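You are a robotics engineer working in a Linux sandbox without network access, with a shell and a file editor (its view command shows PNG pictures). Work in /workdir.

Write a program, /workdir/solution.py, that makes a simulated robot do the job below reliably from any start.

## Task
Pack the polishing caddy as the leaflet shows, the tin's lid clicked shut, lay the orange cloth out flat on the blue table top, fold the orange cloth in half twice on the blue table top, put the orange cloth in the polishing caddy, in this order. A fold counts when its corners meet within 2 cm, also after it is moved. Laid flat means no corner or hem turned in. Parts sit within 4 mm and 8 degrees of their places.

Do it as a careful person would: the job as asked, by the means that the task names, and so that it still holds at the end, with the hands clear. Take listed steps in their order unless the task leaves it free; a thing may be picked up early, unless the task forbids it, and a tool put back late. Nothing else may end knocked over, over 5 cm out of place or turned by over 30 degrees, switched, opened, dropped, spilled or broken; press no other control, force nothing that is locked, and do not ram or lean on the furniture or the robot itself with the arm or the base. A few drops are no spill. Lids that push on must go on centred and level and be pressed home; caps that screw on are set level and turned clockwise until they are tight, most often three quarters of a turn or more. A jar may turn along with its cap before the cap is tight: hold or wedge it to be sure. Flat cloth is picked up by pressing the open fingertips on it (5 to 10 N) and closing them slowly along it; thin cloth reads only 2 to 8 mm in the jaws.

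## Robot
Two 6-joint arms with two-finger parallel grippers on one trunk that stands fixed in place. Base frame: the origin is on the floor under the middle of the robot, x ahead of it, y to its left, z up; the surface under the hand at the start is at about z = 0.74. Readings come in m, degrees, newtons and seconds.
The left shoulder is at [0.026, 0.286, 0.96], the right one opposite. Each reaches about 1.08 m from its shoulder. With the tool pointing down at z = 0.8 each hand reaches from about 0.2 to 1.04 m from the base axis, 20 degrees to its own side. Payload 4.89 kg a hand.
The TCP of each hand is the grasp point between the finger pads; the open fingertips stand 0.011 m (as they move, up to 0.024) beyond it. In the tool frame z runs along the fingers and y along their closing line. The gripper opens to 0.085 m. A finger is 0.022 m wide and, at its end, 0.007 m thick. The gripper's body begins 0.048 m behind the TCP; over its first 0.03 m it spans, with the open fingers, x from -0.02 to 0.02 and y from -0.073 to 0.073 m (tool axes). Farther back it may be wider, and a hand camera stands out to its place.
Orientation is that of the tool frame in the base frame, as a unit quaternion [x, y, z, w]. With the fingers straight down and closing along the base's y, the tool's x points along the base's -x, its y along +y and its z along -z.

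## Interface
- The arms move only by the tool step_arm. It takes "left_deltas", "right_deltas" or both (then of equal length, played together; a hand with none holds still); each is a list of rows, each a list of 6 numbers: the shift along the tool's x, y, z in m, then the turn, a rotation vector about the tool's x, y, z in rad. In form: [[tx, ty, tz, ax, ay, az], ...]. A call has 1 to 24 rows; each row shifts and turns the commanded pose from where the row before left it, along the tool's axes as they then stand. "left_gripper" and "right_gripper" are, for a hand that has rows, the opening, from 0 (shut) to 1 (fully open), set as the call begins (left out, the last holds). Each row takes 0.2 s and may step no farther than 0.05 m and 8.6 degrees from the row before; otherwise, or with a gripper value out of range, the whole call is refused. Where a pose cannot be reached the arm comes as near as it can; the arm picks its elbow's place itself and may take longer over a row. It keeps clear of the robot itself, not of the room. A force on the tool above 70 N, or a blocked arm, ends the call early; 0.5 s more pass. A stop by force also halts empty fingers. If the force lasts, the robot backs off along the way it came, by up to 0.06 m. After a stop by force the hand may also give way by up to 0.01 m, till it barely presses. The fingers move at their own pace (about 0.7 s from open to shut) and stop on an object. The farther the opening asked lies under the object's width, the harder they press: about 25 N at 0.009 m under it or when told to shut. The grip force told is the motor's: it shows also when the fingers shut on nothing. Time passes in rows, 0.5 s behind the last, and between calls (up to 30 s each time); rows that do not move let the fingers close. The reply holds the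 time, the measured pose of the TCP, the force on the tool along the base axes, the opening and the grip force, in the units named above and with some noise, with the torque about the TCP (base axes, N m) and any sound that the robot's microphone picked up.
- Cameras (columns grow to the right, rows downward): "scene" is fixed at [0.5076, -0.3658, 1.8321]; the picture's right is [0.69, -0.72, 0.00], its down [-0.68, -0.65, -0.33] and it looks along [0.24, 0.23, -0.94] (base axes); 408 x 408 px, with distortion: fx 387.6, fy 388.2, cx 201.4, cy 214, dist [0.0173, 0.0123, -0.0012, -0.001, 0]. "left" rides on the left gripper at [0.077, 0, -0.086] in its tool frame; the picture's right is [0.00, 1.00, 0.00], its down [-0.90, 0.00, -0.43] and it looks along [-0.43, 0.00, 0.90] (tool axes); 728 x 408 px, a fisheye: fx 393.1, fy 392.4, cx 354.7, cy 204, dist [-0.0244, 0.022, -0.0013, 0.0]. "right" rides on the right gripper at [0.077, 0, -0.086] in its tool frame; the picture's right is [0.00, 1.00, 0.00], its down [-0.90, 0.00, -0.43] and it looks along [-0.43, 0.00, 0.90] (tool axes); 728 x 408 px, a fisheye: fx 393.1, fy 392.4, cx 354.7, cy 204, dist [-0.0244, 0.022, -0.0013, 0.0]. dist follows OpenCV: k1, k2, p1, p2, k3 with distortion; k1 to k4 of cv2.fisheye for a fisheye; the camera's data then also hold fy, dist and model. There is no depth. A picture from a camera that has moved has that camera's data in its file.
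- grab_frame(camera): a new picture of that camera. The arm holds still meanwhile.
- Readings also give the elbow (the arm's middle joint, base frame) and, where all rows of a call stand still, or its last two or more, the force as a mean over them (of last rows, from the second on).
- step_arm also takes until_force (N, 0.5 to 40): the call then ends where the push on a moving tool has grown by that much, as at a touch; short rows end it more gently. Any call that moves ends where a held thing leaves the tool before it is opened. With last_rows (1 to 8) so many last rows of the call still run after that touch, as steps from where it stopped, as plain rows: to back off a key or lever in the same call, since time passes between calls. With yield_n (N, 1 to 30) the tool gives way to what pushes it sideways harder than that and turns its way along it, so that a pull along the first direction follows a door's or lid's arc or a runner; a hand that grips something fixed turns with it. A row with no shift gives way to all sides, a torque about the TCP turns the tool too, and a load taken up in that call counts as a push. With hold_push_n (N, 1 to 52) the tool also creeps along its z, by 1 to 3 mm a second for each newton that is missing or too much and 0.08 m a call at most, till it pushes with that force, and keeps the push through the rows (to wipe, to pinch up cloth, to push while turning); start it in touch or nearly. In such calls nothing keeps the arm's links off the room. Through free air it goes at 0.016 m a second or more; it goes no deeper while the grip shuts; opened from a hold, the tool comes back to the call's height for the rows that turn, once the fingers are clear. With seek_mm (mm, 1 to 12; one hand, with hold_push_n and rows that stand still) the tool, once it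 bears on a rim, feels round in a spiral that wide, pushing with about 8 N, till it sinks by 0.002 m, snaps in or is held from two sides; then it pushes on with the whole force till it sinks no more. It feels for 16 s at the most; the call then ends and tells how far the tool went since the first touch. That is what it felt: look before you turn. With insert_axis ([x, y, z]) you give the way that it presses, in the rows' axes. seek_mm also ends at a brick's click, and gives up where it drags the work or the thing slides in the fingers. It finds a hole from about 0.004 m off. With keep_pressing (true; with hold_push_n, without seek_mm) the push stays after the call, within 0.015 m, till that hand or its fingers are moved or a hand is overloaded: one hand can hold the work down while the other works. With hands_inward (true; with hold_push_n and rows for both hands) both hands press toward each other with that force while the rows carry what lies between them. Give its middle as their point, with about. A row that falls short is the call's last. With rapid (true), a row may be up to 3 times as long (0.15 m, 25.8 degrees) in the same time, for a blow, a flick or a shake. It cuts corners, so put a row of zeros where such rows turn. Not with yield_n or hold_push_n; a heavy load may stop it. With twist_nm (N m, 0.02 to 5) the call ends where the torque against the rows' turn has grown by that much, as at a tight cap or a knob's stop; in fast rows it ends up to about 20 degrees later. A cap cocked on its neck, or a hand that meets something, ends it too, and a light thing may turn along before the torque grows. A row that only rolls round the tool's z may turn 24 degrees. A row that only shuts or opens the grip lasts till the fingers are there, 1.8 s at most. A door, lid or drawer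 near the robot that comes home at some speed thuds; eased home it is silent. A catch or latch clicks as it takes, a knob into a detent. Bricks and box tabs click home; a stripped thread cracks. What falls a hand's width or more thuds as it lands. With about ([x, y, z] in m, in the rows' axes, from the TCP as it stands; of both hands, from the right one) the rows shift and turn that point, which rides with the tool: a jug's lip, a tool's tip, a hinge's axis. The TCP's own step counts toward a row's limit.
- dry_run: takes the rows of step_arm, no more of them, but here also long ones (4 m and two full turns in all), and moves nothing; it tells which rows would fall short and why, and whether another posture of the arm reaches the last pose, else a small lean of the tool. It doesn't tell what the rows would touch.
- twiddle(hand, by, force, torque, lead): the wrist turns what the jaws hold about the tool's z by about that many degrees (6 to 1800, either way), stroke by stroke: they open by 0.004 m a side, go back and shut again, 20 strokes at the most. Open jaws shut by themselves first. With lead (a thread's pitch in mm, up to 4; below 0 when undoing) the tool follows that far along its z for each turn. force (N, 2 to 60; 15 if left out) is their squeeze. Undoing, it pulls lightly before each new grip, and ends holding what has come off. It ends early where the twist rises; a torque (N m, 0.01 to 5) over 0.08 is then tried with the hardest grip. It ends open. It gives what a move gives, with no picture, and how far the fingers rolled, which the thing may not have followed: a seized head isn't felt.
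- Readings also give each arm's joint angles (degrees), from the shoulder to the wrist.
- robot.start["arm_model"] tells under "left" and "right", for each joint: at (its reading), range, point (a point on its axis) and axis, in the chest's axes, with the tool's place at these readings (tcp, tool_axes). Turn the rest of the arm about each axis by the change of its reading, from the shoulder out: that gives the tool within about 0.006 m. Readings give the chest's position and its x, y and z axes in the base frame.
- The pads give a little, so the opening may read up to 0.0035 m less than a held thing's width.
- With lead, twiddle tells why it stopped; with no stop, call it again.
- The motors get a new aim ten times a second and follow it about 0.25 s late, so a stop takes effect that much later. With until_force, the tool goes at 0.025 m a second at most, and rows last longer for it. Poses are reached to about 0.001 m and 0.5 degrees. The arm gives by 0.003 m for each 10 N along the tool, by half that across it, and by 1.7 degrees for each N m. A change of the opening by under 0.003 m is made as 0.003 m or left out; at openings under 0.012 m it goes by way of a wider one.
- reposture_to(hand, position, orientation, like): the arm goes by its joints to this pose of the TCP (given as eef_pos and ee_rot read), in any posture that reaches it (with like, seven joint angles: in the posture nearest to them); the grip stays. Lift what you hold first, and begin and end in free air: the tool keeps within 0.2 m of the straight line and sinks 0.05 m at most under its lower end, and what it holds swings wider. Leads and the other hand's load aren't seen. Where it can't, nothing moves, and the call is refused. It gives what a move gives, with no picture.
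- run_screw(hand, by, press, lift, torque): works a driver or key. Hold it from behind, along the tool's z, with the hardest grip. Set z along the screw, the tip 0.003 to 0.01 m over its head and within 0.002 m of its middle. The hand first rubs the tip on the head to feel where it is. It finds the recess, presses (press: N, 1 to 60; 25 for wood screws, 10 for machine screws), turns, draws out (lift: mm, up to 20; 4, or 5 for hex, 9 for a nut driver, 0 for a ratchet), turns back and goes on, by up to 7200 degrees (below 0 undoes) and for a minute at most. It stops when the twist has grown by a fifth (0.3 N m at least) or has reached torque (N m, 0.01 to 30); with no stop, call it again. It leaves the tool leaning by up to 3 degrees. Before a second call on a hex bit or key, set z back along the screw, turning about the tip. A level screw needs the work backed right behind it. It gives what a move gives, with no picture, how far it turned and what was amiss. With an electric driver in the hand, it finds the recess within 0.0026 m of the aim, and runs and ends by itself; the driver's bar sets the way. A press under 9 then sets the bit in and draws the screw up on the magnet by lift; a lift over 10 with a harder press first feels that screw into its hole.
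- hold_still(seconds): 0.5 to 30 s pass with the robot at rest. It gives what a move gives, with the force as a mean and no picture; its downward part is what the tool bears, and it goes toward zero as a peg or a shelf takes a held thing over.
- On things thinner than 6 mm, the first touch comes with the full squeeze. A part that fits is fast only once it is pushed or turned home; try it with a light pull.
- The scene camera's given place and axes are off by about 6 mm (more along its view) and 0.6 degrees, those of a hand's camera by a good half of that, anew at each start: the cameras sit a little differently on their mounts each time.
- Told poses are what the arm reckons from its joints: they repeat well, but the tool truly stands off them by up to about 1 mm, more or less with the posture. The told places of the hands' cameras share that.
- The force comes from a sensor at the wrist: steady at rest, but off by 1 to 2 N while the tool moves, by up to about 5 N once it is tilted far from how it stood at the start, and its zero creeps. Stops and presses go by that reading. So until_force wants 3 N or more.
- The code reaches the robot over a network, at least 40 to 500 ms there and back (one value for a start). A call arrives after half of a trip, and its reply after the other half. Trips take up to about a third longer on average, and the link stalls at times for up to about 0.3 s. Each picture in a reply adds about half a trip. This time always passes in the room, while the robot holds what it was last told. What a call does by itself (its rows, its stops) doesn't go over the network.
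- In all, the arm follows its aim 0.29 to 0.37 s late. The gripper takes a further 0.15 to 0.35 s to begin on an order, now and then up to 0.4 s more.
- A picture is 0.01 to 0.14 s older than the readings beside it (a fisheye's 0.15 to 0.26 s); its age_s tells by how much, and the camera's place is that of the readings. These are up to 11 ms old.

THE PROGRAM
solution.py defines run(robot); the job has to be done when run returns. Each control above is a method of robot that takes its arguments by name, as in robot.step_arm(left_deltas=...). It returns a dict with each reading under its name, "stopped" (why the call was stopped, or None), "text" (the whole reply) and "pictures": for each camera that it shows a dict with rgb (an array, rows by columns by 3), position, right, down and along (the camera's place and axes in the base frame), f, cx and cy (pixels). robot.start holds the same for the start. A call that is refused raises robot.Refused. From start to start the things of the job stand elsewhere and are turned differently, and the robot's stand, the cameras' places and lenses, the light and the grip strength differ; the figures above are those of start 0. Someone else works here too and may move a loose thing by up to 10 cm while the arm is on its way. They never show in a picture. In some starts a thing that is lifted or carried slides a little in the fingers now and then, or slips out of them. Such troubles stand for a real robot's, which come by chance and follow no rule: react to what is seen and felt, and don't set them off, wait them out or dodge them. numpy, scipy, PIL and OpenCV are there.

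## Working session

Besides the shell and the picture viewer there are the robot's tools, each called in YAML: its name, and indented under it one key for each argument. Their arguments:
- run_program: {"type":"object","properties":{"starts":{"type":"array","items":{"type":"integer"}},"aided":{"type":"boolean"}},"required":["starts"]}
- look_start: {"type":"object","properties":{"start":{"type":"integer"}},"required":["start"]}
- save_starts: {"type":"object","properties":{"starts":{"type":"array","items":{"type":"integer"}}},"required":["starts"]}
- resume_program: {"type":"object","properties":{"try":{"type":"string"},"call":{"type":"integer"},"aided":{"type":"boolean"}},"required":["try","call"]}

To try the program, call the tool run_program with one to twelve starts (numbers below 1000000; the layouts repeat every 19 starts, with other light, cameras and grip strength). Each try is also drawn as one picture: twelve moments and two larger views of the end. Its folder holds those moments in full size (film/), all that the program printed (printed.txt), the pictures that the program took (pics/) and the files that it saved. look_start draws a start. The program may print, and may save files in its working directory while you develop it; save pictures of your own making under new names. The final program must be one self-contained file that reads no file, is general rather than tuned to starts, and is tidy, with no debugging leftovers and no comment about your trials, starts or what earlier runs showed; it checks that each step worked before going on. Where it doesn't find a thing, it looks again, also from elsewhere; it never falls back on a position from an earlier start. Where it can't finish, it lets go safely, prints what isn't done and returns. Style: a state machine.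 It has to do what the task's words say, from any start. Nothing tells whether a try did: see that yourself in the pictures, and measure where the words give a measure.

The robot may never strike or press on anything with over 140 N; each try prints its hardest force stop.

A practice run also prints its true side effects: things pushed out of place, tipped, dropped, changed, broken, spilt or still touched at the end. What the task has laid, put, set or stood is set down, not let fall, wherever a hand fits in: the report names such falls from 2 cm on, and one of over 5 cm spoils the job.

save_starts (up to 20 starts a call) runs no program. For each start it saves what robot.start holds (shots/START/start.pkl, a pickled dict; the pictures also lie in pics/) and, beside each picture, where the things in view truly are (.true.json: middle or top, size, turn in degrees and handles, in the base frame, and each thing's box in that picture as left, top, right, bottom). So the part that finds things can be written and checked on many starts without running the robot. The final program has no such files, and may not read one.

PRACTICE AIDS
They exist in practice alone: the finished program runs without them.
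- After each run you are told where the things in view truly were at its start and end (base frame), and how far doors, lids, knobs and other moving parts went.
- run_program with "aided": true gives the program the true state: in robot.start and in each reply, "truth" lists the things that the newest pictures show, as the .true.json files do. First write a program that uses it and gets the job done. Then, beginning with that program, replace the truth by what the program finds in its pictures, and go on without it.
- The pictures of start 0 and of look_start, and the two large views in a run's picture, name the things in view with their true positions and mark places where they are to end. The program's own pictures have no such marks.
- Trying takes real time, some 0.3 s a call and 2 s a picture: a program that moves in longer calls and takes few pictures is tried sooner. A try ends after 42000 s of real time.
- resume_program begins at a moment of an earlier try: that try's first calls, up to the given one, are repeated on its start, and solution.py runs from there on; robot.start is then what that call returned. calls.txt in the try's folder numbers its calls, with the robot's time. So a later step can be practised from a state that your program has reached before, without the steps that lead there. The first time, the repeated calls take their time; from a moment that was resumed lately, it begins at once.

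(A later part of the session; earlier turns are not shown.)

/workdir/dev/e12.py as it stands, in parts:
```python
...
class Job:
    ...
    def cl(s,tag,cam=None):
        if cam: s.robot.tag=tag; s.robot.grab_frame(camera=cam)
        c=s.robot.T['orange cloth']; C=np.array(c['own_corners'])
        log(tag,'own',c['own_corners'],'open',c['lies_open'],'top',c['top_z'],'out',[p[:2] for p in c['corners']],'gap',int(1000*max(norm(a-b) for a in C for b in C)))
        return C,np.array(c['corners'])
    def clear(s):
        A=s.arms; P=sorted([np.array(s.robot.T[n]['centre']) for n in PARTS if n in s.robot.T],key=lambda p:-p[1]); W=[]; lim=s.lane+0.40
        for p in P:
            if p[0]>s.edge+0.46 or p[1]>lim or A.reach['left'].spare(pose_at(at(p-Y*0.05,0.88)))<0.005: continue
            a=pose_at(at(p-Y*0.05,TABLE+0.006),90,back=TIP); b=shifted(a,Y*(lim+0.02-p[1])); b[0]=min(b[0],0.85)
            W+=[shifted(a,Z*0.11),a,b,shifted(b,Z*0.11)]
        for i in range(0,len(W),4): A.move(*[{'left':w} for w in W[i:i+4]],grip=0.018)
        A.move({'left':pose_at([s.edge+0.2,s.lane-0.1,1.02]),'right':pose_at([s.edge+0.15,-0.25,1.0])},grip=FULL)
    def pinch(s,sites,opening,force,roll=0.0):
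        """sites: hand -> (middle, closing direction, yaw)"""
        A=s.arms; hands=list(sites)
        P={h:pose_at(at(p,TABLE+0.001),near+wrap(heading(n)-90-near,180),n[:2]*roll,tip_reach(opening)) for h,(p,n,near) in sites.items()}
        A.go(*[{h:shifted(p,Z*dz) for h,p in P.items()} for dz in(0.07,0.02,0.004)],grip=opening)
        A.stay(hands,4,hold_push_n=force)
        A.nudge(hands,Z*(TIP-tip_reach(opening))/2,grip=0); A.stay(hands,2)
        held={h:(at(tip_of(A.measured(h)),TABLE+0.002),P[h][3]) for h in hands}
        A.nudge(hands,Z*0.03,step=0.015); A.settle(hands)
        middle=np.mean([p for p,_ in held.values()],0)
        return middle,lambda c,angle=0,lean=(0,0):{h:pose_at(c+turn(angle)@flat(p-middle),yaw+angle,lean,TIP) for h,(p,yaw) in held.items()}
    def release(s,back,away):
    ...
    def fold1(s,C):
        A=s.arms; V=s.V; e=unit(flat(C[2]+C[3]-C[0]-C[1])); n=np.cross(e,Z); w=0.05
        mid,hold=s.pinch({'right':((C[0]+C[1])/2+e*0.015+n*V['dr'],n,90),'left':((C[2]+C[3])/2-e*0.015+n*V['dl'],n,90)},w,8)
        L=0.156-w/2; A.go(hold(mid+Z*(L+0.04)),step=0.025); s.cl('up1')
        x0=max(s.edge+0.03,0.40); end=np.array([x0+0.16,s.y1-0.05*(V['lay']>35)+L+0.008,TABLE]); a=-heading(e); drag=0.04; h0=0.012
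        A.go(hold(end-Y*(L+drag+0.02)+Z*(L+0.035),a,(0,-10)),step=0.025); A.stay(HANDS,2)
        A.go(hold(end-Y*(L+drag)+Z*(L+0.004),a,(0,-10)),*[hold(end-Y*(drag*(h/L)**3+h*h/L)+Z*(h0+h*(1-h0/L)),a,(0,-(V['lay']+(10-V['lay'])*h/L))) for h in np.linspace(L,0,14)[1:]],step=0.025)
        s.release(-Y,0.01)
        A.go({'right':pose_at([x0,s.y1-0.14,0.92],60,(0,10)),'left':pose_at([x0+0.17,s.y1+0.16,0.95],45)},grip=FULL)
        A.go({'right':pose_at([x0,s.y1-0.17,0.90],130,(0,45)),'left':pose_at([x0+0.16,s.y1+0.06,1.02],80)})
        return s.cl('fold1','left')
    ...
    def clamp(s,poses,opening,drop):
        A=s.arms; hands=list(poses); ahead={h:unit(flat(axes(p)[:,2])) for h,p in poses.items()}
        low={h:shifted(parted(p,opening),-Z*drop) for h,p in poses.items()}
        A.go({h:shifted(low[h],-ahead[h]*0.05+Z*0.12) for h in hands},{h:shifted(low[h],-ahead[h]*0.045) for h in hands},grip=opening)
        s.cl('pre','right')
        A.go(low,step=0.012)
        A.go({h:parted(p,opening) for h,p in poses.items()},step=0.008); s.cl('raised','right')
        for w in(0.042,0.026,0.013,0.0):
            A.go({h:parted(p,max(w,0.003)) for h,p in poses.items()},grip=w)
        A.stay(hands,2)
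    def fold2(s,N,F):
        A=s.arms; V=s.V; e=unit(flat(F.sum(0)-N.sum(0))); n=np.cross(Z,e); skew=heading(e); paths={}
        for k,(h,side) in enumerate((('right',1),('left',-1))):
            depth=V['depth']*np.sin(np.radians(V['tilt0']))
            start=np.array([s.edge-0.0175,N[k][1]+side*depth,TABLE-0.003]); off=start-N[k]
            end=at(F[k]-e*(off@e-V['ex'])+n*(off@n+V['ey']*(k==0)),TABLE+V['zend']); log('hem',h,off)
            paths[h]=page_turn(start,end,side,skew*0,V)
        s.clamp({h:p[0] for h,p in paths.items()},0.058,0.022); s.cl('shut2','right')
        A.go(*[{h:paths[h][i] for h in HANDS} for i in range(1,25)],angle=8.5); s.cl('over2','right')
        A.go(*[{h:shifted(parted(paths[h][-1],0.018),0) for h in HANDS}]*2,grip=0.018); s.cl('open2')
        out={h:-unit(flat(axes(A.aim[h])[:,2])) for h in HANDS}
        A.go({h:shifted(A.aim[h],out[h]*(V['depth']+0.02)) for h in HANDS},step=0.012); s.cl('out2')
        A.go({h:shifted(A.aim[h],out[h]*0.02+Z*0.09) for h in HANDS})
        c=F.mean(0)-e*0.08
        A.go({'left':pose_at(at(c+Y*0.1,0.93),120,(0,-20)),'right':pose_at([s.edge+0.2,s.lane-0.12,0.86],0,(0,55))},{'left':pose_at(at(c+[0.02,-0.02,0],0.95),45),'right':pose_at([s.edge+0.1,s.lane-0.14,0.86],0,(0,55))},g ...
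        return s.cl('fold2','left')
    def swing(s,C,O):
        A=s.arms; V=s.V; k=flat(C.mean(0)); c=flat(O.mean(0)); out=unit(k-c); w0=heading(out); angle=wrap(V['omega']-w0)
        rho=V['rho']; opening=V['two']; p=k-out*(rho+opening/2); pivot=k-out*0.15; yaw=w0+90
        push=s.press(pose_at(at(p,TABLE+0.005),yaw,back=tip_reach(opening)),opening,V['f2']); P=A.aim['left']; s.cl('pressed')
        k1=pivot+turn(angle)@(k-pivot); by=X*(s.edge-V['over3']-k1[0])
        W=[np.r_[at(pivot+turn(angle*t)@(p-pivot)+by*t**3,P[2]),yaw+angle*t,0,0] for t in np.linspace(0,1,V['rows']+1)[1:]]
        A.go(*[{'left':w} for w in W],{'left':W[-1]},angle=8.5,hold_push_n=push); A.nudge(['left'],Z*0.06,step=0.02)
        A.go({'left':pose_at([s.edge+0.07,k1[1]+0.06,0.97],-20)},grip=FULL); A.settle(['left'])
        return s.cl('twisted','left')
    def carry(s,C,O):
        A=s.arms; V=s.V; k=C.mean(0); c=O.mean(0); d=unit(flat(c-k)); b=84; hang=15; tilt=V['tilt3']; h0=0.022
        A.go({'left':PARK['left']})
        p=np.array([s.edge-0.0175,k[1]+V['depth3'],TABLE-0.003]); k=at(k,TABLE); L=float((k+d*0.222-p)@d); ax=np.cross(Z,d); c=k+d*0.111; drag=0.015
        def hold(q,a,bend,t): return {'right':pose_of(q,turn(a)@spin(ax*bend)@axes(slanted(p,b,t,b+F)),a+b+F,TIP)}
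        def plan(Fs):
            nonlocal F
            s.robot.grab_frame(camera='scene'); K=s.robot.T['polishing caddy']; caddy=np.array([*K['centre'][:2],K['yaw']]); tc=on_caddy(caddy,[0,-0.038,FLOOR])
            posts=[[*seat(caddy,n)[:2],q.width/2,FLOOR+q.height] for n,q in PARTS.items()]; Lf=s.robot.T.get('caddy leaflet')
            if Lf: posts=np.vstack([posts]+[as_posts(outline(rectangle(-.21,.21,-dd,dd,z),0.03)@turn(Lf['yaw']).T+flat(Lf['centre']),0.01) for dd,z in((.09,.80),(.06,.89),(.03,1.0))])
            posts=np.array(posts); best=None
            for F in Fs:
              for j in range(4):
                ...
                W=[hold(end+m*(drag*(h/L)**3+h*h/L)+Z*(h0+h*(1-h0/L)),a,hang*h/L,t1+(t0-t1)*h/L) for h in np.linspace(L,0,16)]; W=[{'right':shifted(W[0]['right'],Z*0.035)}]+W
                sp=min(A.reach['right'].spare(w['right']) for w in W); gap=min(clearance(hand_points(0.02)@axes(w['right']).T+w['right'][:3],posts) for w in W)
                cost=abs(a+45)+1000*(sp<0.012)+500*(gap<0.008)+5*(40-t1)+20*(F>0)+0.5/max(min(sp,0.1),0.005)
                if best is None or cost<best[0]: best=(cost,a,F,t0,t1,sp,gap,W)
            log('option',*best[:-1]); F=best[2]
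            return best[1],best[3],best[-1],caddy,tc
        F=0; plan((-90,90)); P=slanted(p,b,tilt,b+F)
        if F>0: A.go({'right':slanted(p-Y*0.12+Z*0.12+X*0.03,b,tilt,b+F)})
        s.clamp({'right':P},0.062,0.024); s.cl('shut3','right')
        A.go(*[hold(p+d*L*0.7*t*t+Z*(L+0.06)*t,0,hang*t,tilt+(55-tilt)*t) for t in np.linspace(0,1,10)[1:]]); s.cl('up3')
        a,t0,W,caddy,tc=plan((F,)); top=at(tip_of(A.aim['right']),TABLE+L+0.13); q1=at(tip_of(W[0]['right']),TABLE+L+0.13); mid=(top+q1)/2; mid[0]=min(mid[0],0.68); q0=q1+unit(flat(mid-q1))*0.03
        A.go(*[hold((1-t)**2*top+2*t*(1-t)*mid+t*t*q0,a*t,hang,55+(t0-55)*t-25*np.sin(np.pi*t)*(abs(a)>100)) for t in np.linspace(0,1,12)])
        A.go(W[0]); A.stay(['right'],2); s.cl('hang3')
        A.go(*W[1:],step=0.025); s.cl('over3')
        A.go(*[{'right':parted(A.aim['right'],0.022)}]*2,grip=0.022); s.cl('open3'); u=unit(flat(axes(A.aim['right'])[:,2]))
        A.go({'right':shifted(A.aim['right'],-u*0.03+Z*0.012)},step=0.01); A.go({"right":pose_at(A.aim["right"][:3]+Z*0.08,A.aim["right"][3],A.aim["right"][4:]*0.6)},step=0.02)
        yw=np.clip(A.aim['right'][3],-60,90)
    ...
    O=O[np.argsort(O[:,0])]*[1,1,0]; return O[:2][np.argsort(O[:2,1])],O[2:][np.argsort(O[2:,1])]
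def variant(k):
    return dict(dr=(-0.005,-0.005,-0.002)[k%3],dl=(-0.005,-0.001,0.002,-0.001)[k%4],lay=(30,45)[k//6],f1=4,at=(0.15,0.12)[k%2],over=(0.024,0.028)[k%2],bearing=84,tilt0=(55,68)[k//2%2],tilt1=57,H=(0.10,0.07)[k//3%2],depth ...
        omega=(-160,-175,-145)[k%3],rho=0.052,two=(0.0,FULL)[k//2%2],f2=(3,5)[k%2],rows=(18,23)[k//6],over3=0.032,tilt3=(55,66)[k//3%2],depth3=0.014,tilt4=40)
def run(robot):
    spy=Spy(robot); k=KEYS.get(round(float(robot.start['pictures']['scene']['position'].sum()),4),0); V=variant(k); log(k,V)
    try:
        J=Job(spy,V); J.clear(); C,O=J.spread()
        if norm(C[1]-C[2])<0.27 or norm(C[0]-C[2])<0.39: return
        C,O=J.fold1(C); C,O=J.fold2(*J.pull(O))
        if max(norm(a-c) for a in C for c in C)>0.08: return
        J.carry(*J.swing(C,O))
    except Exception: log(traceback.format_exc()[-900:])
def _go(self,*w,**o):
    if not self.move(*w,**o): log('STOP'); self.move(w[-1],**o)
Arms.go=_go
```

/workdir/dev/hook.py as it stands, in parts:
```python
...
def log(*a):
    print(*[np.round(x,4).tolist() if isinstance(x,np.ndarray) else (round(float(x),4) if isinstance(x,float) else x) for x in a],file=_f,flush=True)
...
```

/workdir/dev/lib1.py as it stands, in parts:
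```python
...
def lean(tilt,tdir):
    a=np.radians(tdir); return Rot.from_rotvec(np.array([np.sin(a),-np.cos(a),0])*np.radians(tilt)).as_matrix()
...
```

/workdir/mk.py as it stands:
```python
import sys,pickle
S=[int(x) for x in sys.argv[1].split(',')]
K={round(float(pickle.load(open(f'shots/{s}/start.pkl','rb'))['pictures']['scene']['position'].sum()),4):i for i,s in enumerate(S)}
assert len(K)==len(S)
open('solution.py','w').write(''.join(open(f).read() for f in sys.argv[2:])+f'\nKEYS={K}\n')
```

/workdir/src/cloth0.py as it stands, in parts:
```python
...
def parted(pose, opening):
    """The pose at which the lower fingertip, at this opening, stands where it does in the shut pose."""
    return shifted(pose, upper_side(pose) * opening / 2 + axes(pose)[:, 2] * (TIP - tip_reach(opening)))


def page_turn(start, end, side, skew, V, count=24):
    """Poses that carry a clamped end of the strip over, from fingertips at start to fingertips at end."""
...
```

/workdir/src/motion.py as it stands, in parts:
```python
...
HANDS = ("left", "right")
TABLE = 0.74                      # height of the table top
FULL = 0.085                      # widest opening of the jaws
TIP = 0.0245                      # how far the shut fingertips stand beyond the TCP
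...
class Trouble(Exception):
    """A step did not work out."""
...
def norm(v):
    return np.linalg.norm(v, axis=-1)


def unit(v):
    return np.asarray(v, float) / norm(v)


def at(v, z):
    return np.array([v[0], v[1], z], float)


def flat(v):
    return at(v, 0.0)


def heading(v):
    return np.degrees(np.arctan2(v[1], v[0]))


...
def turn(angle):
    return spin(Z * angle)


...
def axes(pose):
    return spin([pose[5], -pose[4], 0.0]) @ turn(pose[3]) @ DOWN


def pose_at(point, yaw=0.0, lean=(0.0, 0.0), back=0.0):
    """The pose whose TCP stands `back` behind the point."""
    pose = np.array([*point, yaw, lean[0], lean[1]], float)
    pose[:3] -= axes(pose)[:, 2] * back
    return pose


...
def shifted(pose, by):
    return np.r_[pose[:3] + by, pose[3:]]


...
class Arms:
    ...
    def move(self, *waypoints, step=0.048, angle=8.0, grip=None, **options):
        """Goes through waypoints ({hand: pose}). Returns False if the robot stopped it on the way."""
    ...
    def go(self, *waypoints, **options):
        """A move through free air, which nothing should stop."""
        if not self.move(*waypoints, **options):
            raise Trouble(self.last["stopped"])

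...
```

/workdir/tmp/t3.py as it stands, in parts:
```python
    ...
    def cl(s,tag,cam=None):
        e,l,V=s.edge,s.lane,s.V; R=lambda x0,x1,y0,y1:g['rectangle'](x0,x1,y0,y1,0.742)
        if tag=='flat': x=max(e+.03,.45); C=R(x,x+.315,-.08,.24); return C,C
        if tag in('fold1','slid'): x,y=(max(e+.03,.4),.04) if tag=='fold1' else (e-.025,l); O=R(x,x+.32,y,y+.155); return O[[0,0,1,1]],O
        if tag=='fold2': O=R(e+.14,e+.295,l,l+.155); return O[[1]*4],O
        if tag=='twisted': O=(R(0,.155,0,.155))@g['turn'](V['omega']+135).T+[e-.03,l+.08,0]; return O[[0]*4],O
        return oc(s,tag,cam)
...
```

View /workdir/tmp/m.png

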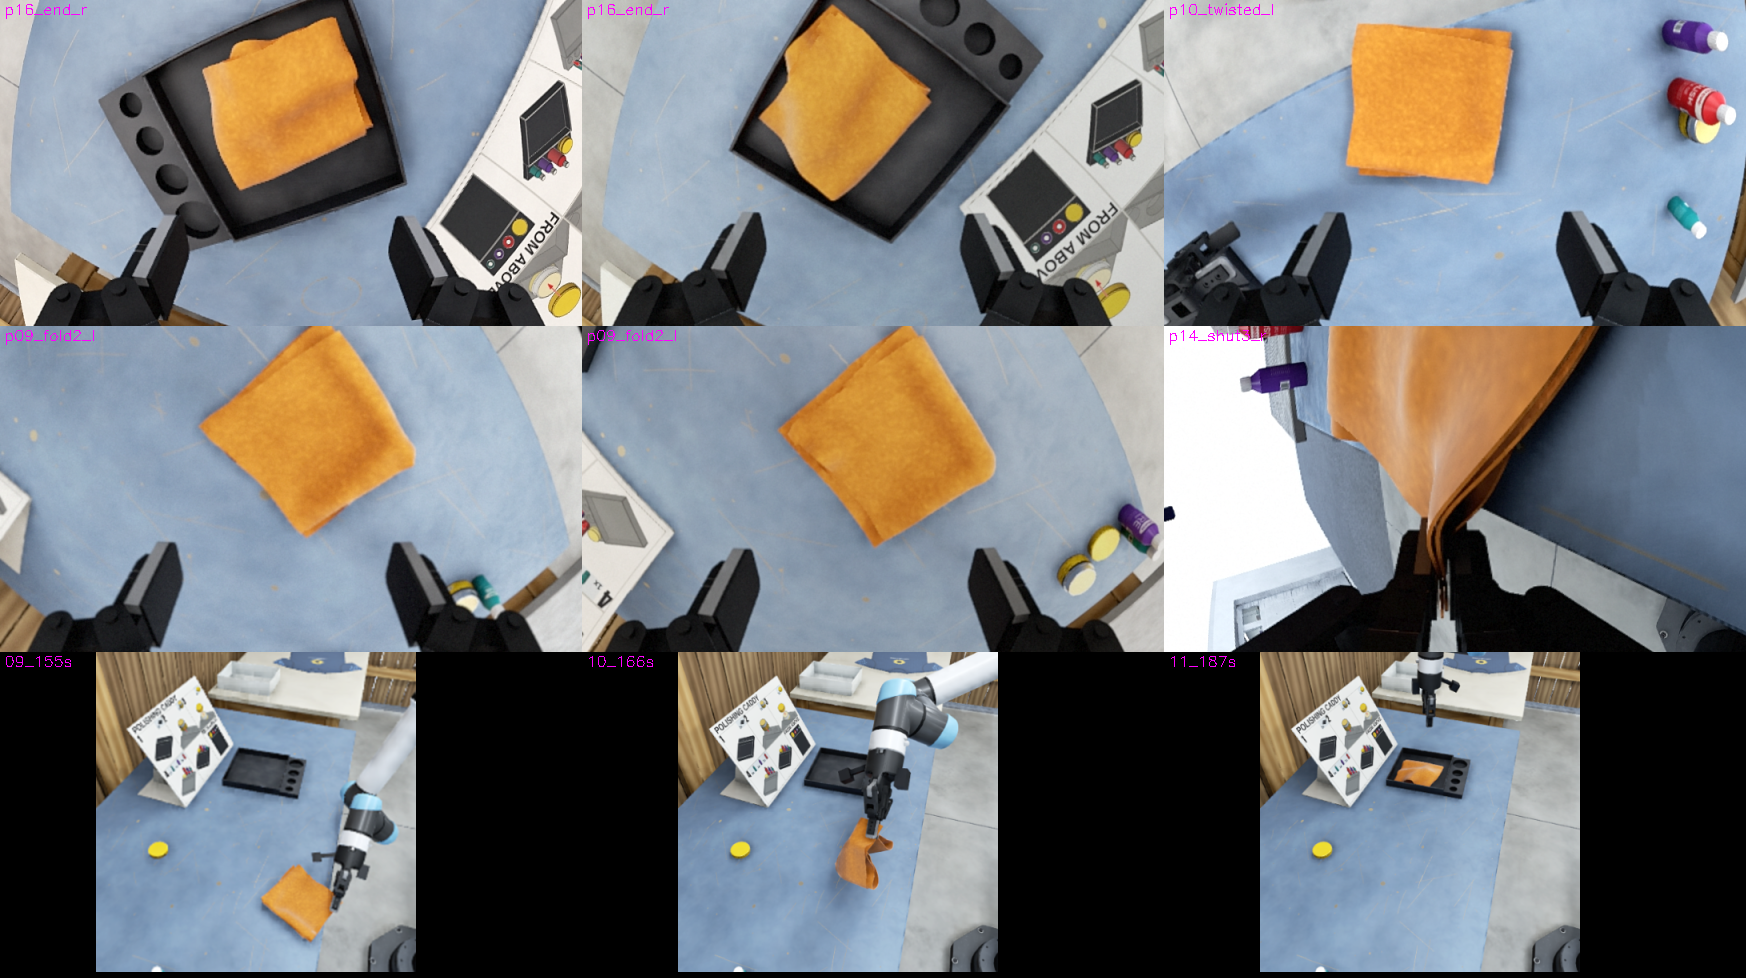

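```bash
cd /workdir; python3 - <<'E'
s=open('dev/e12.py').read()
def rep(a,b):
    global s
    assert s.count(a)==1,a
    s=s.replace(a,b)
rep("lambda c,angle=0,lean=(0,0):{h:pose_at(c+turn(angle)@flat(p-middle),yaw+angle,lean,TIP) for h,(p,yaw) in held.items()}",
    "lambda c,angle=0,lean=(0,0):{h:pose_at(c+turn(angle)@flat(p-middle),yaw+angle,lean[h] if isinstance(lean,dict) else lean,TIP) for h,(p,yaw) in held.items()}")
rep("s.y1-0.05*(V['lay']>35)+L+0.008","s.y1-0.05+L+0.008")
rep("a,(0,-(V['lay']+(10-V['lay'])*h/L)))","a,{k:(0,-(t+(10-t)*h/L)) for k,t in zip(HANDS,V['lay'])})")
a=s.index("    def fold2(s,N,F):"); b=s.index("    def swing(")
s=s[:a]+'''    def fold2(s,N,F):
        A=s.arms; V=s.V; e=unit(flat(F.sum(0)-N.sum(0))); n=np.cross(Z,e); skew=heading(e); log('over',s.edge-N[:,0],'skew',skew)
        depth=V['depth']*np.sin(np.radians(V['tilt0'])); sides={'right':1,'left':-1}; K={'right':0,'left':1}
        start={h:np.array([s.edge-0.0175,N[K[h]][1]+sides[h]*depth,TABLE+V['zc']]) for h in HANDS}
        def paths(F):
            P={}
            for h in HANDS:
                k=K[h]; off=start[h]-N[k]; end=at(F[k]-e*(off@e-V['ex'])+n*(off@n+V['ey']*(k==0)),TABLE+V['zend'])
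                P[h]=page_turn(start[h],end,sides[h],0,V)
            return [{h:P[h][i] for h in HANDS} for i in range(25)]
        P=paths(F); s.clamp(P[0],0.066,V['drop']); s.cl('shut2','right')
        A.go(*P[1:13],angle=8.5); s.cl('mid','left'); C,O=s.cl('mid','right')
        far=[O[np.argmin(norm((O-f)[:,:2]))]*[1,1,0] for f in F]; log('far moved',far-F); Q=paths(far)
        A.go(*[{h:P[i][h]+(Q[i][h]-P[i][h])*min(1,(i-12)/6) for h in HANDS} for i in range(13,25)],angle=8.5); s.cl('over2','right')
        A.go(*[{h:shifted(parted(Q[-1][h],0.018),0) for h in HANDS}]*2,grip=0.018); s.cl('open2')
        out={h:-unit(flat(axes(A.aim[h])[:,2])) for h in HANDS}
        A.go({h:shifted(A.aim[h],out[h]*V['out']) for h in HANDS},{h:shifted(A.aim[h],out[h]*0.042+Z*(0.042-V['out'])) for h in HANDS},step=0.012); s.cl('out2')
        A.go({h:shifted(A.aim[h],Z*0.09) for h in HANDS})
        c=F.mean(0)-e*0.08
        A.go({'left':pose_at(at(c+Y*0.1,0.93),120,(0,-20)),'right':pose_at([s.edge+0.2,s.lane-0.12,0.88],0,(0,50))},{'left':pose_at(at(c+[0.02,-0.02,0],0.95),45),'right':pose_at([s.edge+0.1,s.lane-0.14,0.88],0,(0,50))},grip=FULL)
        return s.cl('fold2','left')
'''+s[b:]
rep("s.cl('pre','right')","s.cl('pre')")
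rep("A.go(low,step=0.012)","A.go(low,step=0.012); s.cl('low')")
rep("s.cl('raised','right')","s.cl('raised')")
rep("TABLE-0.003]); k=at(k,TABLE)","TABLE+V['zc3']]); k=at(k,TABLE)")
rep("drag=0.015\n","drag=V['drag']\n")
rep("s.clamp({'right':P},0.062,0.024)","s.clamp({'right':P},0.068,V['drop'])")
a=s.index("def variant(k):"); b=s.index("def run(robot):")
s=s[:a]+'''def variant(k):
    return dict(dr=(-0.005,-0.003)[k//3%2],dl=(-0.005,-0.008)[k%2],lay=((45,45),(55,35),(57,45))[k%3],zc=(0.002,0.008)[k//2%2],mid=(0,12)[k//6],out=(0.042,0.02)[k//3%2],omega=(-160,-145)[k%2],zc3=(0.0,0.006)[k//2%2],drag=(0.035,0.05)[k//6],
        f1=4,at=0.15,over=0.020,bearing=84,tilt0=55,tilt1=50,H=0.11,depth=0.022,ex=-0.003,ey=0.003,zend=0.014,drop=0.031,
        rho=0.052,two=0.0,f2=4,rows=18,over3=0.030,tilt3=55,depth3=0.014)
'''+s[b:]
rep("if not self.move(*w,**o): log('STOP'); self.move(w[-1],**o)","if not self.move(*w,**o):\n        log('STOP')\n        if 'left the tool' not in self.last['stopped']: raise Trouble('stop')\n        self.move(w[-1],**o)")
rep("A.move(*[{'left':w} for w in W[i:i+4]],grip=0.018)","A.move(*[{'left':w} for w in W[i:i+4]],grip=0.018,step=0.035)")
open('dev/e13.py','w').write(s)
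E
python3 mk.py 7,8,0,16,14,2,3,12,4,5,17,9 src/motion.py dev/hook.py src/pack.py src/cloth0.py dev/e13.py && sed -i "s/if tag in('fold1','slid')/if tag in('fold1','slid','mid')/" tmp/t3.py && python3 tmp/t3.py 7,8,0,16,14,2,3,12,4,5,17,9 2>&1 | cut -c1-200
```

```text
  tight left _go 510 [  0.85  -0.06   0.93   0.     0.   -10.  ] 0.003
  tight left fold1 400 [  0.85  -0.06   0.93   0.     0.   -10.  ] 0.003
  tight left _go 510 [  0.85  -0.05   0.91   0.     0.   -10.  ] 0.012
  tight right _go 510 [  0.56   0.16   0.86   0.     0.   -45.  ] 0.001
7 187 ['option 138.1502 -152.0 90 55 40 0.0448 0.0636', 'option 138.1502 -152.0 90 55 40 0.0448 0.0636'] 
  tight left _go 510 [  0.85  -0.06   0.93   0.     0.   -10.  ] 0.004
  tight left fold1 400 [  0.85  -0.06   0.93   0.     0.   -10.  ] 0.004
8 188 ['option 39.0 -79.0 -90 55 40 0.1603 0.0359', 'option 39.0 -79.0 -90 55 40 0.1603 0.0359'] 
  tight left _go 510 [  0.85  -0.06   0.93   0.     0.   -10.  ] 0.004
  tight left fold1 400 [  0.85  -0.06   0.93   0.     0.   -10.  ] 0.004
  tight right _go 510 [  0.55   0.16   0.86   0.     0.   -45.  ] 0.001
0 193 ['option 153.7586 -172.0 90 55 40 0.074 0.0636', 'option 153.7586 -172.0 90 55 40 0.074 0.0636'] 
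16 183 ['option 19.0 -59.0 -90 55 40 0.1639 0.0359', 'option 19.0 -59.0 -90 55 40 0.1639 0.0359'] 
14 187 ['option 42.0 -82.0 -90 55 40 0.1397 0.0307', 'option 42.0 -82.0 -90 55 40 0.1397 0.0307'] 
2 181 ['option 19.0 -31.0 -90 55 40 0.181 0.0359', 'option 19.0 -31.0 -90 55 40 0.181 0.0359'] 
3 194 ['option 43.1691 -83.0 -90 55 40 0.0967 0.0307', 'option 43.1691 -83.0 -90 55 40 0.0967 0.0307'] 
12 183 ['option 26.0 -66.0 -90 55 40 0.1494 0.0792', 'option 26.0 -66.0 -90 55 40 0.1494 0.0792'] 
4 195 ['option 63.3833 -103.0 -90 55 40 0.0929 0.0706', 'option 63.3833 -103.0 -90 55 40 0.0929 0.0706'] 
5 195 ['option 50.9701 -90.0 -90 55 40 0.0838 0.0692', 'option 50.9701 -90.0 -90 55 40 0.0838 0.0692'] 
17 185 ['option 39.0 -79.0 -90 55 40 0.1881 0.0706', 'option 39.0 -79.0 -90 55 40 0.1881 0.0706'] 
9 185 ['option 34.3417 -73.0 -90 55 40 0.0788 0.0692', 'option 34.3417 -73.0 -90 55 40 0.0788 0.0692'] 
```

```bash
cd /workdir; sed -i "s/a,(0,-10))/a,(0,-16))/g; s/(t+(10-t)\*h\/L)/(t+(16-t)*h\/L)/; s/lay=((45,45),(55,35),(57,45))\[k%3\]/lay=((45,38),(55,33),(57,45 if k>2 else 38))[k%3]/" dev/e13.py; python3 mk.py 7,8,0,16,14,2,3,12,4,5,17,9 src/motion.py dev/hook.py src/pack.py src/cloth0.py dev/e13.py; python3 tmp/t3.py 7,8,0,16,14 2>&1 | cut -c1-100
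```

```text
7 187 ['option 138.1502 -152.0 90 55 40 0.0448 0.0636', 'option 138.1502 -152.0 90 55 40 0.0448 0.06
8 188 ['option 39.0 -79.0 -90 55 40 0.1603 0.0359', 'option 39.0 -79.0 -90 55 40 0.1603 0.0359'] 
0 193 ['option 153.7586 -172.0 90 55 40 0.074 0.0636', 'option 153.7586 -172.0 90 55 40 0.074 0.0636
16 183 ['option 19.0 -59.0 -90 55 40 0.1639 0.0359', 'option 19.0 -59.0 -90 55 40 0.1639 0.0359'] 
14 187 ['option 42.0 -82.0 -90 55 40 0.1397 0.0307', 'option 42.0 -82.0 -90 55 40 0.1397 0.0307'] 
```

run_program:
  starts: [7,8,0,16,14,2,3,12,4,5,17,9]
  aided: true

```text
start 7: the program ran to its end; ended at 195 s after 98 calls; force stops 0; side effects: none; picture: runs/021_start7/film.png
truly, at the start (base frame, m): polishing caddy middle [0.816, -0.272, 0.755], turned 93.0 degrees; wax tin middle [0.689, 0.354, 0.757], turned 40.0 degrees; polish bottle middle [0.654, 0.226, 0.788], turned -63.0 degrees; tire shine bottle middle [0.58, 0.271, 0.783], turned -178.0 degrees; glass cleaner bottle middle [0.825, 0.342, 0.778], turned 75.0 degrees; wax tin lid middle [1.017, 0.191, 0.746], turned 154.0 degrees; orange cloth middle [0.732, 0.031, 0.743], its own corners [[0.586, 0.132, 0.741], [0.636, -0.171, 0.747], [0.706, 0.122, 0.742], [0.891, 0.176, 0.741]], 64% lying open; blue table top top [0.91, -0.02, 0.74], turned -90.0 degrees; polishing caddy top [0.85, -0.27, 0.744], turned 93.0 degrees
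truly, at the end (base frame, m): polishing caddy middle [0.816, -0.272, 0.755], turned 93.0 degrees; wax tin middle [0.697, 0.546, 0.757], turned 32.0 degrees; polish bottle middle [0.654, 0.529, 0.788], turned -71.0 degrees; tire shine bottle middle [0.58, 0.525, 0.783], turned 180.0 degrees; glass cleaner bottle middle [0.825, 0.517, 0.778], turned 99.0 degrees; wax tin lid middle [1.017, 0.191, 0.746], turned 154.0 degrees; orange cloth middle [0.861, -0.249, 0.757], its own corners [[0.929, -0.179, 0.745], [0.922, -0.166, 0.745], [0.934, -0.189, 0.745], [0.924, -0.193, 0.745]], 23% lying open; blue table top top [0.91, -0.02, 0.74], turned -90.0 degrees; polishing caddy top [0.85, -0.27, 0.744], turned 93.0 degrees; caddy leaflet middle [1.108, -0.219, 0.873], turned -93.0 degrees

start 8: the program ran to its end; ended at 198 s after 97 calls; force stops 0; side effects: none; picture: runs/021_start8/film.png
truly, at the start (base frame, m): polishing caddy middle [0.796, -0.262, 0.755], turned 1.0 degrees; wax tin middle [0.662, 0.201, 0.757], turned 36.0 degrees; polish bottle middle [0.769, 0.218, 0.788], turned -45.0 degrees; tire shine bottle middle [0.548, 0.161, 0.783], turned -10.0 degrees; glass cleaner bottle middle [0.553, 0.285, 0.778], turned -72.0 degrees; wax tin lid middle [0.601, 0.42, 0.746], turned -1.0 degrees; orange cloth middle [0.732, 0.031, 0.743], its own corners [[0.586, 0.132, 0.741], [0.636, -0.171, 0.747], [0.706, 0.122, 0.742], [0.891, 0.176, 0.741]], 64% lying open; blue table top top [0.91, -0.02, 0.74], turned -90.0 degrees; polishing caddy top [0.797, -0.296, 0.744], turned 1.0 degrees
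truly, at the end (base frame, m): polishing caddy middle [0.796, -0.262, 0.755], turned 1.0 degrees; wax tin middle [0.662, 0.536, 0.757], turned 45.0 degrees; polish bottle middle [0.768, 0.523, 0.788], turned -45.0 degrees; tire shine bottle middle [0.547, 0.523, 0.783], turned -18.0 degrees; glass cleaner bottle middle [0.553, 0.552, 0.778], turned -85.0 degrees; wax tin lid middle [0.6, 0.534, 0.746], turned -1.0 degrees; orange cloth middle [0.773, -0.294, 0.756], its own corners [[0.712, -0.216, 0.749], [0.71, -0.219, 0.748], [0.719, -0.21, 0.747], [0.718, -0.218, 0.745]], 23% lying open; blue table top top [0.91, -0.02, 0.74], turned -90.0 degrees; polishing caddy top [0.797, -0.296, 0.744], turned 1.0 degrees; caddy leaflet middle [1.07, -0.12, 0.873], turned -95.0 degrees

start 0: the program ran to its end; ended at 208 s after 99 calls; force stops 0; side effects: none; picture: runs/021_start0/film.png
truly, at the start (base frame, m): polishing caddy middle [0.774, -0.425, 0.755], turned 73.0 degrees; wax tin middle [0.716, 0.205, 0.757], turned 72.0 degrees; polish bottle middle [0.591, 0.156, 0.788], turned 44.0 degrees; tire shine bottle middle [0.856, 0.299, 0.783], turned 56.0 degrees; glass cleaner bottle middle [0.691, 0.088, 0.778], turned -173.0 degrees; wax tin lid middle [0.939, 0.093, 0.746], turned -137.0 degrees; orange cloth middle [0.732, -0.069, 0.743], its own corners [[0.587, 0.032, 0.741], [0.636, -0.271, 0.747], [0.706, 0.022, 0.742], [0.891, 0.076, 0.741]], 64% lying open; blue table top top [0.91, -0.12, 0.74], turned -90.0 degrees; polishing caddy top [0.807, -0.435, 0.744], turned 73.0 degrees
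truly, at the end (base frame, m): polishing caddy middle [0.774, -0.425, 0.755], turned 73.0 degrees; wax tin middle [0.72, 0.545, 0.757], turned 68.0 degrees; polish bottle middle [0.591, 0.523, 0.788], turned 45.0 degrees; tire shine bottle middle [0.849, 0.528, 0.783], turned 57.0 degrees; glass cleaner bottle middle [0.689, 0.516, 0.778], turned -171.0 degrees; wax tin lid middle [0.939, 0.093, 0.746], turned -137.0 degrees; orange cloth middle [0.822, -0.418, 0.754], its own corners [[0.909, -0.377, 0.748], [0.91, -0.376, 0.746], [0.915, -0.386, 0.746], [0.908, -0.357, 0.748]], 25% lying open; blue table top top [0.91, -0.12, 0.74], turned -90.0 degrees; polishing caddy top [0.807, -0.435, 0.744], turned 73.0 degrees; caddy leaflet middle [1.064, -0.283, 0.873], turned -88.0 degrees

start 16: the program ran to its end; ended at 222 s after 98 calls; force stops 0; side effects: none; picture: runs/021_start16/film.png
truly, at the start (base frame, m): polishing caddy middle [0.789, -0.351, 0.755], turned 21.0 degrees; wax tin middle [0.74, 0.288, 0.757], turned -71.0 degrees; polish bottle middle [0.84, 0.263, 0.788], turned -67.0 degrees; tire shine bottle middle [0.956, 0.225, 0.783], turned 150.0 degrees; glass cleaner bottle middle [0.62, 0.373, 0.778], turned 99.0 degrees; wax tin lid middle [0.595, 0.231, 0.746], turned -145.0 degrees; orange cloth middle [0.658, 0.021, 0.743], its own corners [[0.52, 0.133, 0.741], [0.546, -0.173, 0.747], [0.639, 0.113, 0.742], [0.827, 0.153, 0.741]], 64% lying open; blue table top top [0.86, -0.02, 0.74], turned -90.0 degrees; polishing caddy top [0.801, -0.383, 0.744], turned 21.0 degrees
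truly, at the end (base frame, m): polishing caddy middle [0.789, -0.351, 0.755], turned 21.0 degrees; wax tin middle [0.741, 0.534, 0.757], turned -63.0 degrees; polish bottle middle [0.84, 0.527, 0.788], turned -68.0 degrees; tire shine bottle middle [0.956, 0.225, 0.783], turned 150.0 degrees; glass cleaner bottle middle [0.634, 0.542, 0.778], turned 75.0 degrees; wax tin lid middle [0.595, 0.532, 0.746], turned -151.0 degrees; orange cloth middle [0.782, -0.389, 0.754], its own corners [[0.688, -0.343, 0.748], [0.686, -0.348, 0.747], [0.686, -0.346, 0.745], [0.688, -0.356, 0.745]], 24% lying open; blue table top top [0.86, -0.02, 0.74], turned -90.0 degrees; polishing caddy top [0.801, -0.383, 0.744], turned 21.0 degrees; caddy leaflet middle [1.102, -0.24, 0.873], turned -102.0 degrees

start 14: the program ran to its end; ended at 240 s after 98 calls; force stops 0; side effects: none; picture: runs/021_start14/film.png
truly, at the start (base frame, m): polishing caddy middle [0.635, -0.522, 0.755], turned -17.0 degrees; wax tin middle [0.928, 0.146, 0.757], turned -17.0 degrees; polish bottle middle [0.833, 0.165, 0.788], turned -128.0 degrees; tire shine bottle middle [0.808, 0.301, 0.783], turned 19.0 degrees; glass cleaner bottle middle [0.501, 0.132, 0.778], turned -75.0 degrees; wax tin lid middle [0.624, 0.15, 0.746], turned 179.0 degrees; orange cloth middle [0.637, -0.061, 0.743], its own corners [[0.5, 0.052, 0.741], [0.524, -0.255, 0.747], [0.619, 0.031, 0.742], [0.807, 0.07, 0.741]], 63% lying open; blue table top top [0.86, -0.12, 0.74], turned -90.0 degrees; polishing caddy top [0.625, -0.555, 0.744], turned -17.0 degrees
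truly, at the end (base frame, m): polishing caddy middle [0.635, -0.522, 0.755], turned -17.0 degrees; wax tin middle [0.928, 0.146, 0.757], turned -17.0 degrees; polish bottle middle [0.834, 0.526, 0.788], turned -133.0 degrees; tire shine bottle middle [0.8, 0.533, 0.783], turned 15.0 degrees; glass cleaner bottle middle [0.501, 0.513, 0.778], turned -78.0 degrees; wax tin lid middle [0.625, 0.532, 0.746], turned -180.0 degrees; orange cloth middle [0.608, -0.549, 0.755], its own corners [[0.569, -0.458, 0.748], [0.565, -0.458, 0.747], [0.564, -0.459, 0.745], [0.563, -0.465, 0.745]], 24% lying open; blue table top top [0.86, -0.12, 0.74], turned -90.0 degrees; polishing caddy top [0.625, -0.555, 0.744], turned -17.0 degrees

start 2: the program ran to its end; ended at 173 s after 79 calls; force stops 0; side effects: none; picture: runs/021_start2/film.png
truly, at the start (base frame, m): polishing caddy middle [0.623, -0.321, 0.755], turned 49.0 degrees; wax tin middle [0.487, 0.24, 0.757], turned -153.0 degrees; polish bottle middle [0.779, 0.235, 0.788], turned -23.0 degrees; tire shine bottle middle [0.774, 0.177, 0.783], turned 100.0 degrees; glass cleaner bottle middle [0.606, 0.449, 0.778], turned 156.0 degrees; wax tin lid middle [0.381, 0.307, 0.746], turned 125.0 degrees; orange cloth middle [0.532, 0.081, 0.743], its own corners [[0.386, 0.182, 0.741], [0.436, -0.121, 0.747], [0.506, 0.172, 0.742], [0.691, 0.226, 0.741]], 64% lying open; blue table top top [0.71, 0.03, 0.74], turned -90.0 degrees; polishing caddy top [0.649, -0.343, 0.744], turned 49.0 degrees; caddy leaflet middle [0.975, -0.157, 0.873], turned -91.0 degrees
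truly, at the end (base frame, m): polishing caddy middle [0.623, -0.321, 0.755], turned 49.0 degrees; wax tin middle [0.488, 0.656, 0.757], turned -155.0 degrees; polish bottle middle [0.779, 0.235, 0.788], turned -23.0 degrees; tire shine bottle middle [0.774, 0.177, 0.783], turned 100.0 degrees; glass cleaner bottle middle [0.606, 0.641, 0.778], turned 144.0 degrees; wax tin lid middle [0.381, 0.653, 0.746], turned 129.0 degrees; orange cloth middle [0.361, 0.33, 0.745], its own corners [[0.281, 0.273, 0.73], [0.276, 0.283, 0.734], [0.279, 0.277, 0.731], [0.288, 0.277, 0.733]], 27% lying open; blue table top top [0.71, 0.03, 0.74], turned -90.0 degrees; polishing caddy top [0.649, -0.343, 0.744], turned 49.0 degrees

start 3: the program ran to its end; ended at 209 s after 99 calls; force stops 0; side effects: pk glass on the floor; picture: runs/021_start3/film.png
truly, at the start (base frame, m): polishing caddy middle [0.593, -0.405, 0.755], turned -18.0 degrees; wax tin middle [0.592, 0.236, 0.757], turned -125.0 degrees; polish bottle middle [0.66, 0.149, 0.788], turned 153.0 degrees; tire shine bottle middle [0.724, 0.156, 0.783], turned -27.0 degrees; glass cleaner bottle middle [0.583, 0.358, 0.778], turned -3.0 degrees; wax tin lid middle [0.749, 0.343, 0.746], turned 26.0 degrees; orange cloth middle [0.582, -0.019, 0.743], its own corners [[0.437, 0.082, 0.741], [0.486, -0.221, 0.747], [0.556, 0.072, 0.742], [0.741, 0.126, 0.741]], 64% lying open; blue table top top [0.76, -0.07, 0.74], turned -90.0 degrees; polishing caddy top [0.582, -0.437, 0.744], turned -18.0 degrees; caddy leaflet middle [0.902, -0.336, 0.873], turned -86.0 degrees
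truly, at the end (base frame, m): polishing caddy middle [0.593, -0.405, 0.755], turned -18.0 degrees; wax tin middle [0.593, 0.604, 0.757], turned -134.0 degrees; polish bottle middle [0.659, 0.591, 0.788], turned 160.0 degrees; tire shine bottle middle [0.722, 0.584, 0.783], turned -21.0 degrees; glass cleaner bottle middle [0.554, 0.528, 0.013], turned 1.0 degrees; wax tin lid middle [0.758, 0.618, 0.746], turned 11.0 degrees; orange cloth middle [0.568, -0.432, 0.756], its own corners [[0.528, -0.34, 0.747], [0.524, -0.343, 0.746], [0.527, -0.343, 0.745], [0.519, -0.352, 0.745]], 24% lying open; blue table top top [0.76, -0.07, 0.74], turned -90.0 degrees; polishing caddy top [0.582, -0.437, 0.744], turned -18.0 degrees; caddy leaflet middle [0.902, -0.336, 0.873], turned -86.0 degrees

start 12: the program ran to its end; ended at 188 s after 96 calls; force stops 0; side effects: none; picture: runs/021_start12/film.png
truly, at the start (base frame, m): polishing caddy middle [0.69, -0.299, 0.755], turned -76.0 degrees; wax tin middle [0.715, 0.409, 0.757], turned 61.0 degrees; polish bottle middle [0.701, 0.301, 0.788], turned 92.0 degrees; tire shine bottle middle [0.624, 0.32, 0.783], turned 17.0 degrees; glass cleaner bottle middle [0.58, 0.41, 0.778], turned -56.0 degrees; wax tin lid middle [0.528, 0.316, 0.746], turned 9.0 degrees; orange cloth middle [0.632, 0.081, 0.743], its own corners [[0.487, 0.182, 0.741], [0.536, -0.122, 0.747], [0.606, 0.172, 0.742], [0.791, 0.225, 0.741]], 64% lying open; blue table top top [0.81, 0.03, 0.74], turned -90.0 degrees; polishing caddy top [0.657, -0.307, 0.744], turned -76.0 degrees; caddy leaflet middle [0.98, -0.133, 0.873], turned -89.0 degrees
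truly, at the end (base frame, m): polishing caddy middle [0.69, -0.299, 0.755], turned -76.0 degrees; wax tin middle [0.722, 0.589, 0.757], turned 54.0 degrees; polish bottle middle [0.701, 0.548, 0.788], turned 80.0 degrees; tire shine bottle middle [0.624, 0.543, 0.783], turned 18.0 degrees; glass cleaner bottle middle [0.58, 0.539, 0.778], turned -57.0 degrees; wax tin lid middle [0.527, 0.554, 0.746], turned 7.0 degrees; orange cloth middle [0.637, -0.305, 0.757], its own corners [[0.557, -0.252, 0.749], [0.558, -0.25, 0.748], [0.559, -0.243, 0.746], [0.558, -0.246, 0.745]], 24% lying open; blue table top top [0.81, 0.03, 0.74], turned -90.0 degrees; polishing caddy top [0.657, -0.307, 0.744], turned -76.0 degrees; caddy leaflet middle [0.98, -0.133, 0.873], turned -89.0 degrees

start 4: the program ran to its end; ended at 232 s after 99 calls; force stops 0; side effects: none; picture: runs/021_start4/film.png
truly, at the start (base frame, m): polishing caddy middle [0.63, -0.284, 0.755], turned 142.0 degrees; wax tin middle [0.527, 0.323, 0.757], turned -117.0 degrees; polish bottle middle [0.567, 0.542, 0.788], turned -83.0 degrees; tire shine bottle middle [0.745, 0.13, 0.783], turned -78.0 degrees; glass cleaner bottle middle [0.505, 0.425, 0.778], turned -67.0 degrees; wax tin lid middle [0.742, 0.356, 0.746], turned -139.0 degrees; orange cloth middle [0.488, 0.151, 0.743], its own corners [[0.342, 0.252, 0.741], [0.392, -0.051, 0.747], [0.462, 0.242, 0.742], [0.647, 0.297, 0.741]], 64% lying open; blue table top top [0.71, 0.08, 0.74], turned -90.0 degrees; polishing caddy top [0.651, -0.257, 0.744], turned 142.0 degrees
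truly, at the end (base frame, m): polishing caddy middle [0.63, -0.284, 0.755], turned 142.0 degrees; wax tin middle [0.528, 0.655, 0.757], turned -119.0 degrees; polish bottle middle [0.573, 0.654, 0.788], turned -106.0 degrees; tire shine bottle middle [0.741, 0.676, 0.769], turned 2.0 degrees; glass cleaner bottle middle [0.488, 0.662, 0.778], turned -50.0 degrees; wax tin lid middle [0.739, 0.693, 0.746], turned -143.0 degrees; orange cloth middle [0.641, -0.238, 0.756], its own corners [[0.625, -0.14, 0.748], [0.626, -0.141, 0.746], [0.634, -0.139, 0.745], [0.625, -0.142, 0.745]], 24% lying open; blue table top top [0.71, 0.08, 0.74], turned -90.0 degrees; polishing caddy top [0.651, -0.257, 0.744], turned 142.0 degrees; caddy leaflet middle [0.961, -0.083, 0.873], turned -83.0 degrees

start 5: the program ran to its end; ended at 222 s after 98 calls; force stops 1, the hardest at 84 N; side effects: none; picture: runs/021_start5/film.png
truly, at the start (base frame, m): polishing caddy middle [0.564, -0.453, 0.755], turned 170.0 degrees; wax tin middle [0.753, 0.336, 0.757], turned 64.0 degrees; polish bottle middle [0.593, 0.206, 0.788], turned -119.0 degrees; tire shine bottle middle [0.58, 0.375, 0.783], turned 3.0 degrees; glass cleaner bottle middle [0.614, 0.322, 0.778], turned -44.0 degrees; wax tin lid middle [0.416, 0.161, 0.746], turned -5.0 degrees; orange cloth middle [0.522, -0.012, 0.743], its own corners [[0.38, 0.095, 0.741], [0.417, -0.21, 0.747], [0.5, 0.079, 0.742], [0.686, 0.126, 0.741]], 64% lying open; blue table top top [0.76, -0.07, 0.74], turned -90.0 degrees; polishing caddy top [0.57, -0.419, 0.744], turned 170.0 degrees; caddy leaflet middle [0.857, -0.389, 0.873], turned -82.0 degrees
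truly, at the end (base frame, m): polishing caddy middle [0.564, -0.453, 0.755], turned 170.0 degrees; wax tin middle [0.752, 0.605, 0.757], turned 65.0 degrees; polish bottle middle [0.593, 0.596, 0.788], turned -115.0 degrees; tire shine bottle middle [0.516, 0.47, 0.756], turned 173.0 degrees; glass cleaner bottle middle [0.716, 0.381, 0.753], turned -141.0 degrees; wax tin lid middle [0.415, 0.603, 0.746], turned 0.0 degrees; orange cloth middle [0.55, -0.41, 0.753], its own corners [[0.5, -0.32, 0.747], [0.498, -0.322, 0.746], [0.514, -0.318, 0.745], [0.489, -0.328, 0.745]], 26% lying open; blue table top top [0.76, -0.07, 0.74], turned -90.0 degrees; polishing caddy top [0.57, -0.419, 0.744], turned 170.0 degrees; caddy leaflet middle [0.857, -0.389, 0.873], turned -82.0 degrees

start 17: the program ran to its end; ended at 229 s after 97 calls; force stops 0; side effects: none; picture: runs/021_start17/film.png
truly, at the start (base frame, m): polishing caddy middle [0.699, -0.494, 0.755], turned 166.0 degrees; wax tin middle [0.484, 0.134, 0.757], turned -130.0 degrees; polish bottle middle [0.674, 0.169, 0.788], turned 68.0 degrees; tire shine bottle middle [0.613, 0.214, 0.783], turned -73.0 degrees; glass cleaner bottle middle [0.533, 0.36, 0.778], turned -32.0 degrees; wax tin lid middle [0.886, 0.215, 0.746], turned 127.0 degrees; orange cloth middle [0.671, -0.03, 0.743], its own corners [[0.524, 0.069, 0.741], [0.577, -0.234, 0.747], [0.644, 0.06, 0.742], [0.828, 0.117, 0.741]], 64% lying open; blue table top top [0.81, -0.07, 0.74], turned -90.0 degrees; polishing caddy top [0.707, -0.46, 0.744], turned 166.0 degrees
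truly, at the end (base frame, m): polishing caddy middle [0.699, -0.494, 0.755], turned 166.0 degrees; wax tin middle [0.483, 0.555, 0.757], turned -135.0 degrees; polish bottle middle [0.674, 0.548, 0.788], turned 88.0 degrees; tire shine bottle middle [0.613, 0.543, 0.783], turned -84.0 degrees; glass cleaner bottle middle [0.533, 0.538, 0.778], turned -11.0 degrees; wax tin lid middle [0.886, 0.215, 0.746], turned 127.0 degrees; orange cloth middle [0.691, -0.45, 0.756], its own corners [[0.641, -0.366, 0.749], [0.644, -0.364, 0.749], [0.653, -0.355, 0.747], [0.649, -0.362, 0.745]], 24% lying open; blue table top top [0.81, -0.07, 0.74], turned -90.0 degrees; polishing caddy top [0.707, -0.46, 0.744], turned 166.0 degrees; caddy leaflet middle [1.024, -0.307, 0.873], turned -85.0 degrees

start 9: the program ran to its end; ended at 185 s after 96 calls; force stops 1, the hardest at 70 N; side effects: pk lid on the floor; picture: runs/021_start9/film.png
truly, at the start (base frame, m): polishing caddy middle [0.6, -0.446, 0.755], turned -173.0 degrees; wax tin middle [0.56, 0.21, 0.757], turned 1.0 degrees; polish bottle middle [0.868, 0.261, 0.788], turned 35.0 degrees; tire shine bottle middle [0.704, 0.2, 0.783], turned -23.0 degrees; glass cleaner bottle middle [0.751, 0.263, 0.778], turned -99.0 degrees; wax tin lid middle [0.574, 0.411, 0.746], turned -154.0 degrees; orange cloth middle [0.609, 0.028, 0.743], its own corners [[0.465, 0.131, 0.741], [0.511, -0.173, 0.747], [0.585, 0.119, 0.742], [0.77, 0.171, 0.741]], 64% lying open; blue table top top [0.76, -0.07, 0.74], turned -90.0 degrees; polishing caddy top [0.596, -0.412, 0.744], turned -173.0 degrees
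truly, at the end (base frame, m): polishing caddy middle [0.6, -0.446, 0.755], turned -173.0 degrees; wax tin middle [0.561, 0.608, 0.757], turned -10.0 degrees; polish bottle middle [0.868, 0.261, 0.788], turned 35.0 degrees; tire shine bottle middle [0.838, -0.111, 0.756], turned -53.0 degrees; glass cleaner bottle middle [0.763, 0.298, 0.753], turned -20.0 degrees; wax tin lid middle [0.571, 1.061, 0.006], turned 84.0 degrees; orange cloth middle [0.576, -0.407, 0.754], its own corners [[0.504, -0.347, 0.748], [0.51, -0.334, 0.749], [0.502, -0.329, 0.745], [0.482, -0.35, 0.753]], 24% lying open; blue table top top [0.76, -0.07, 0.74], turned -90.0 degrees; polishing caddy top [0.596, -0.412, 0.744], turned -173.0 degrees; caddy leaflet middle [0.938, -0.329, 0.873], turned -98.0 degrees
```

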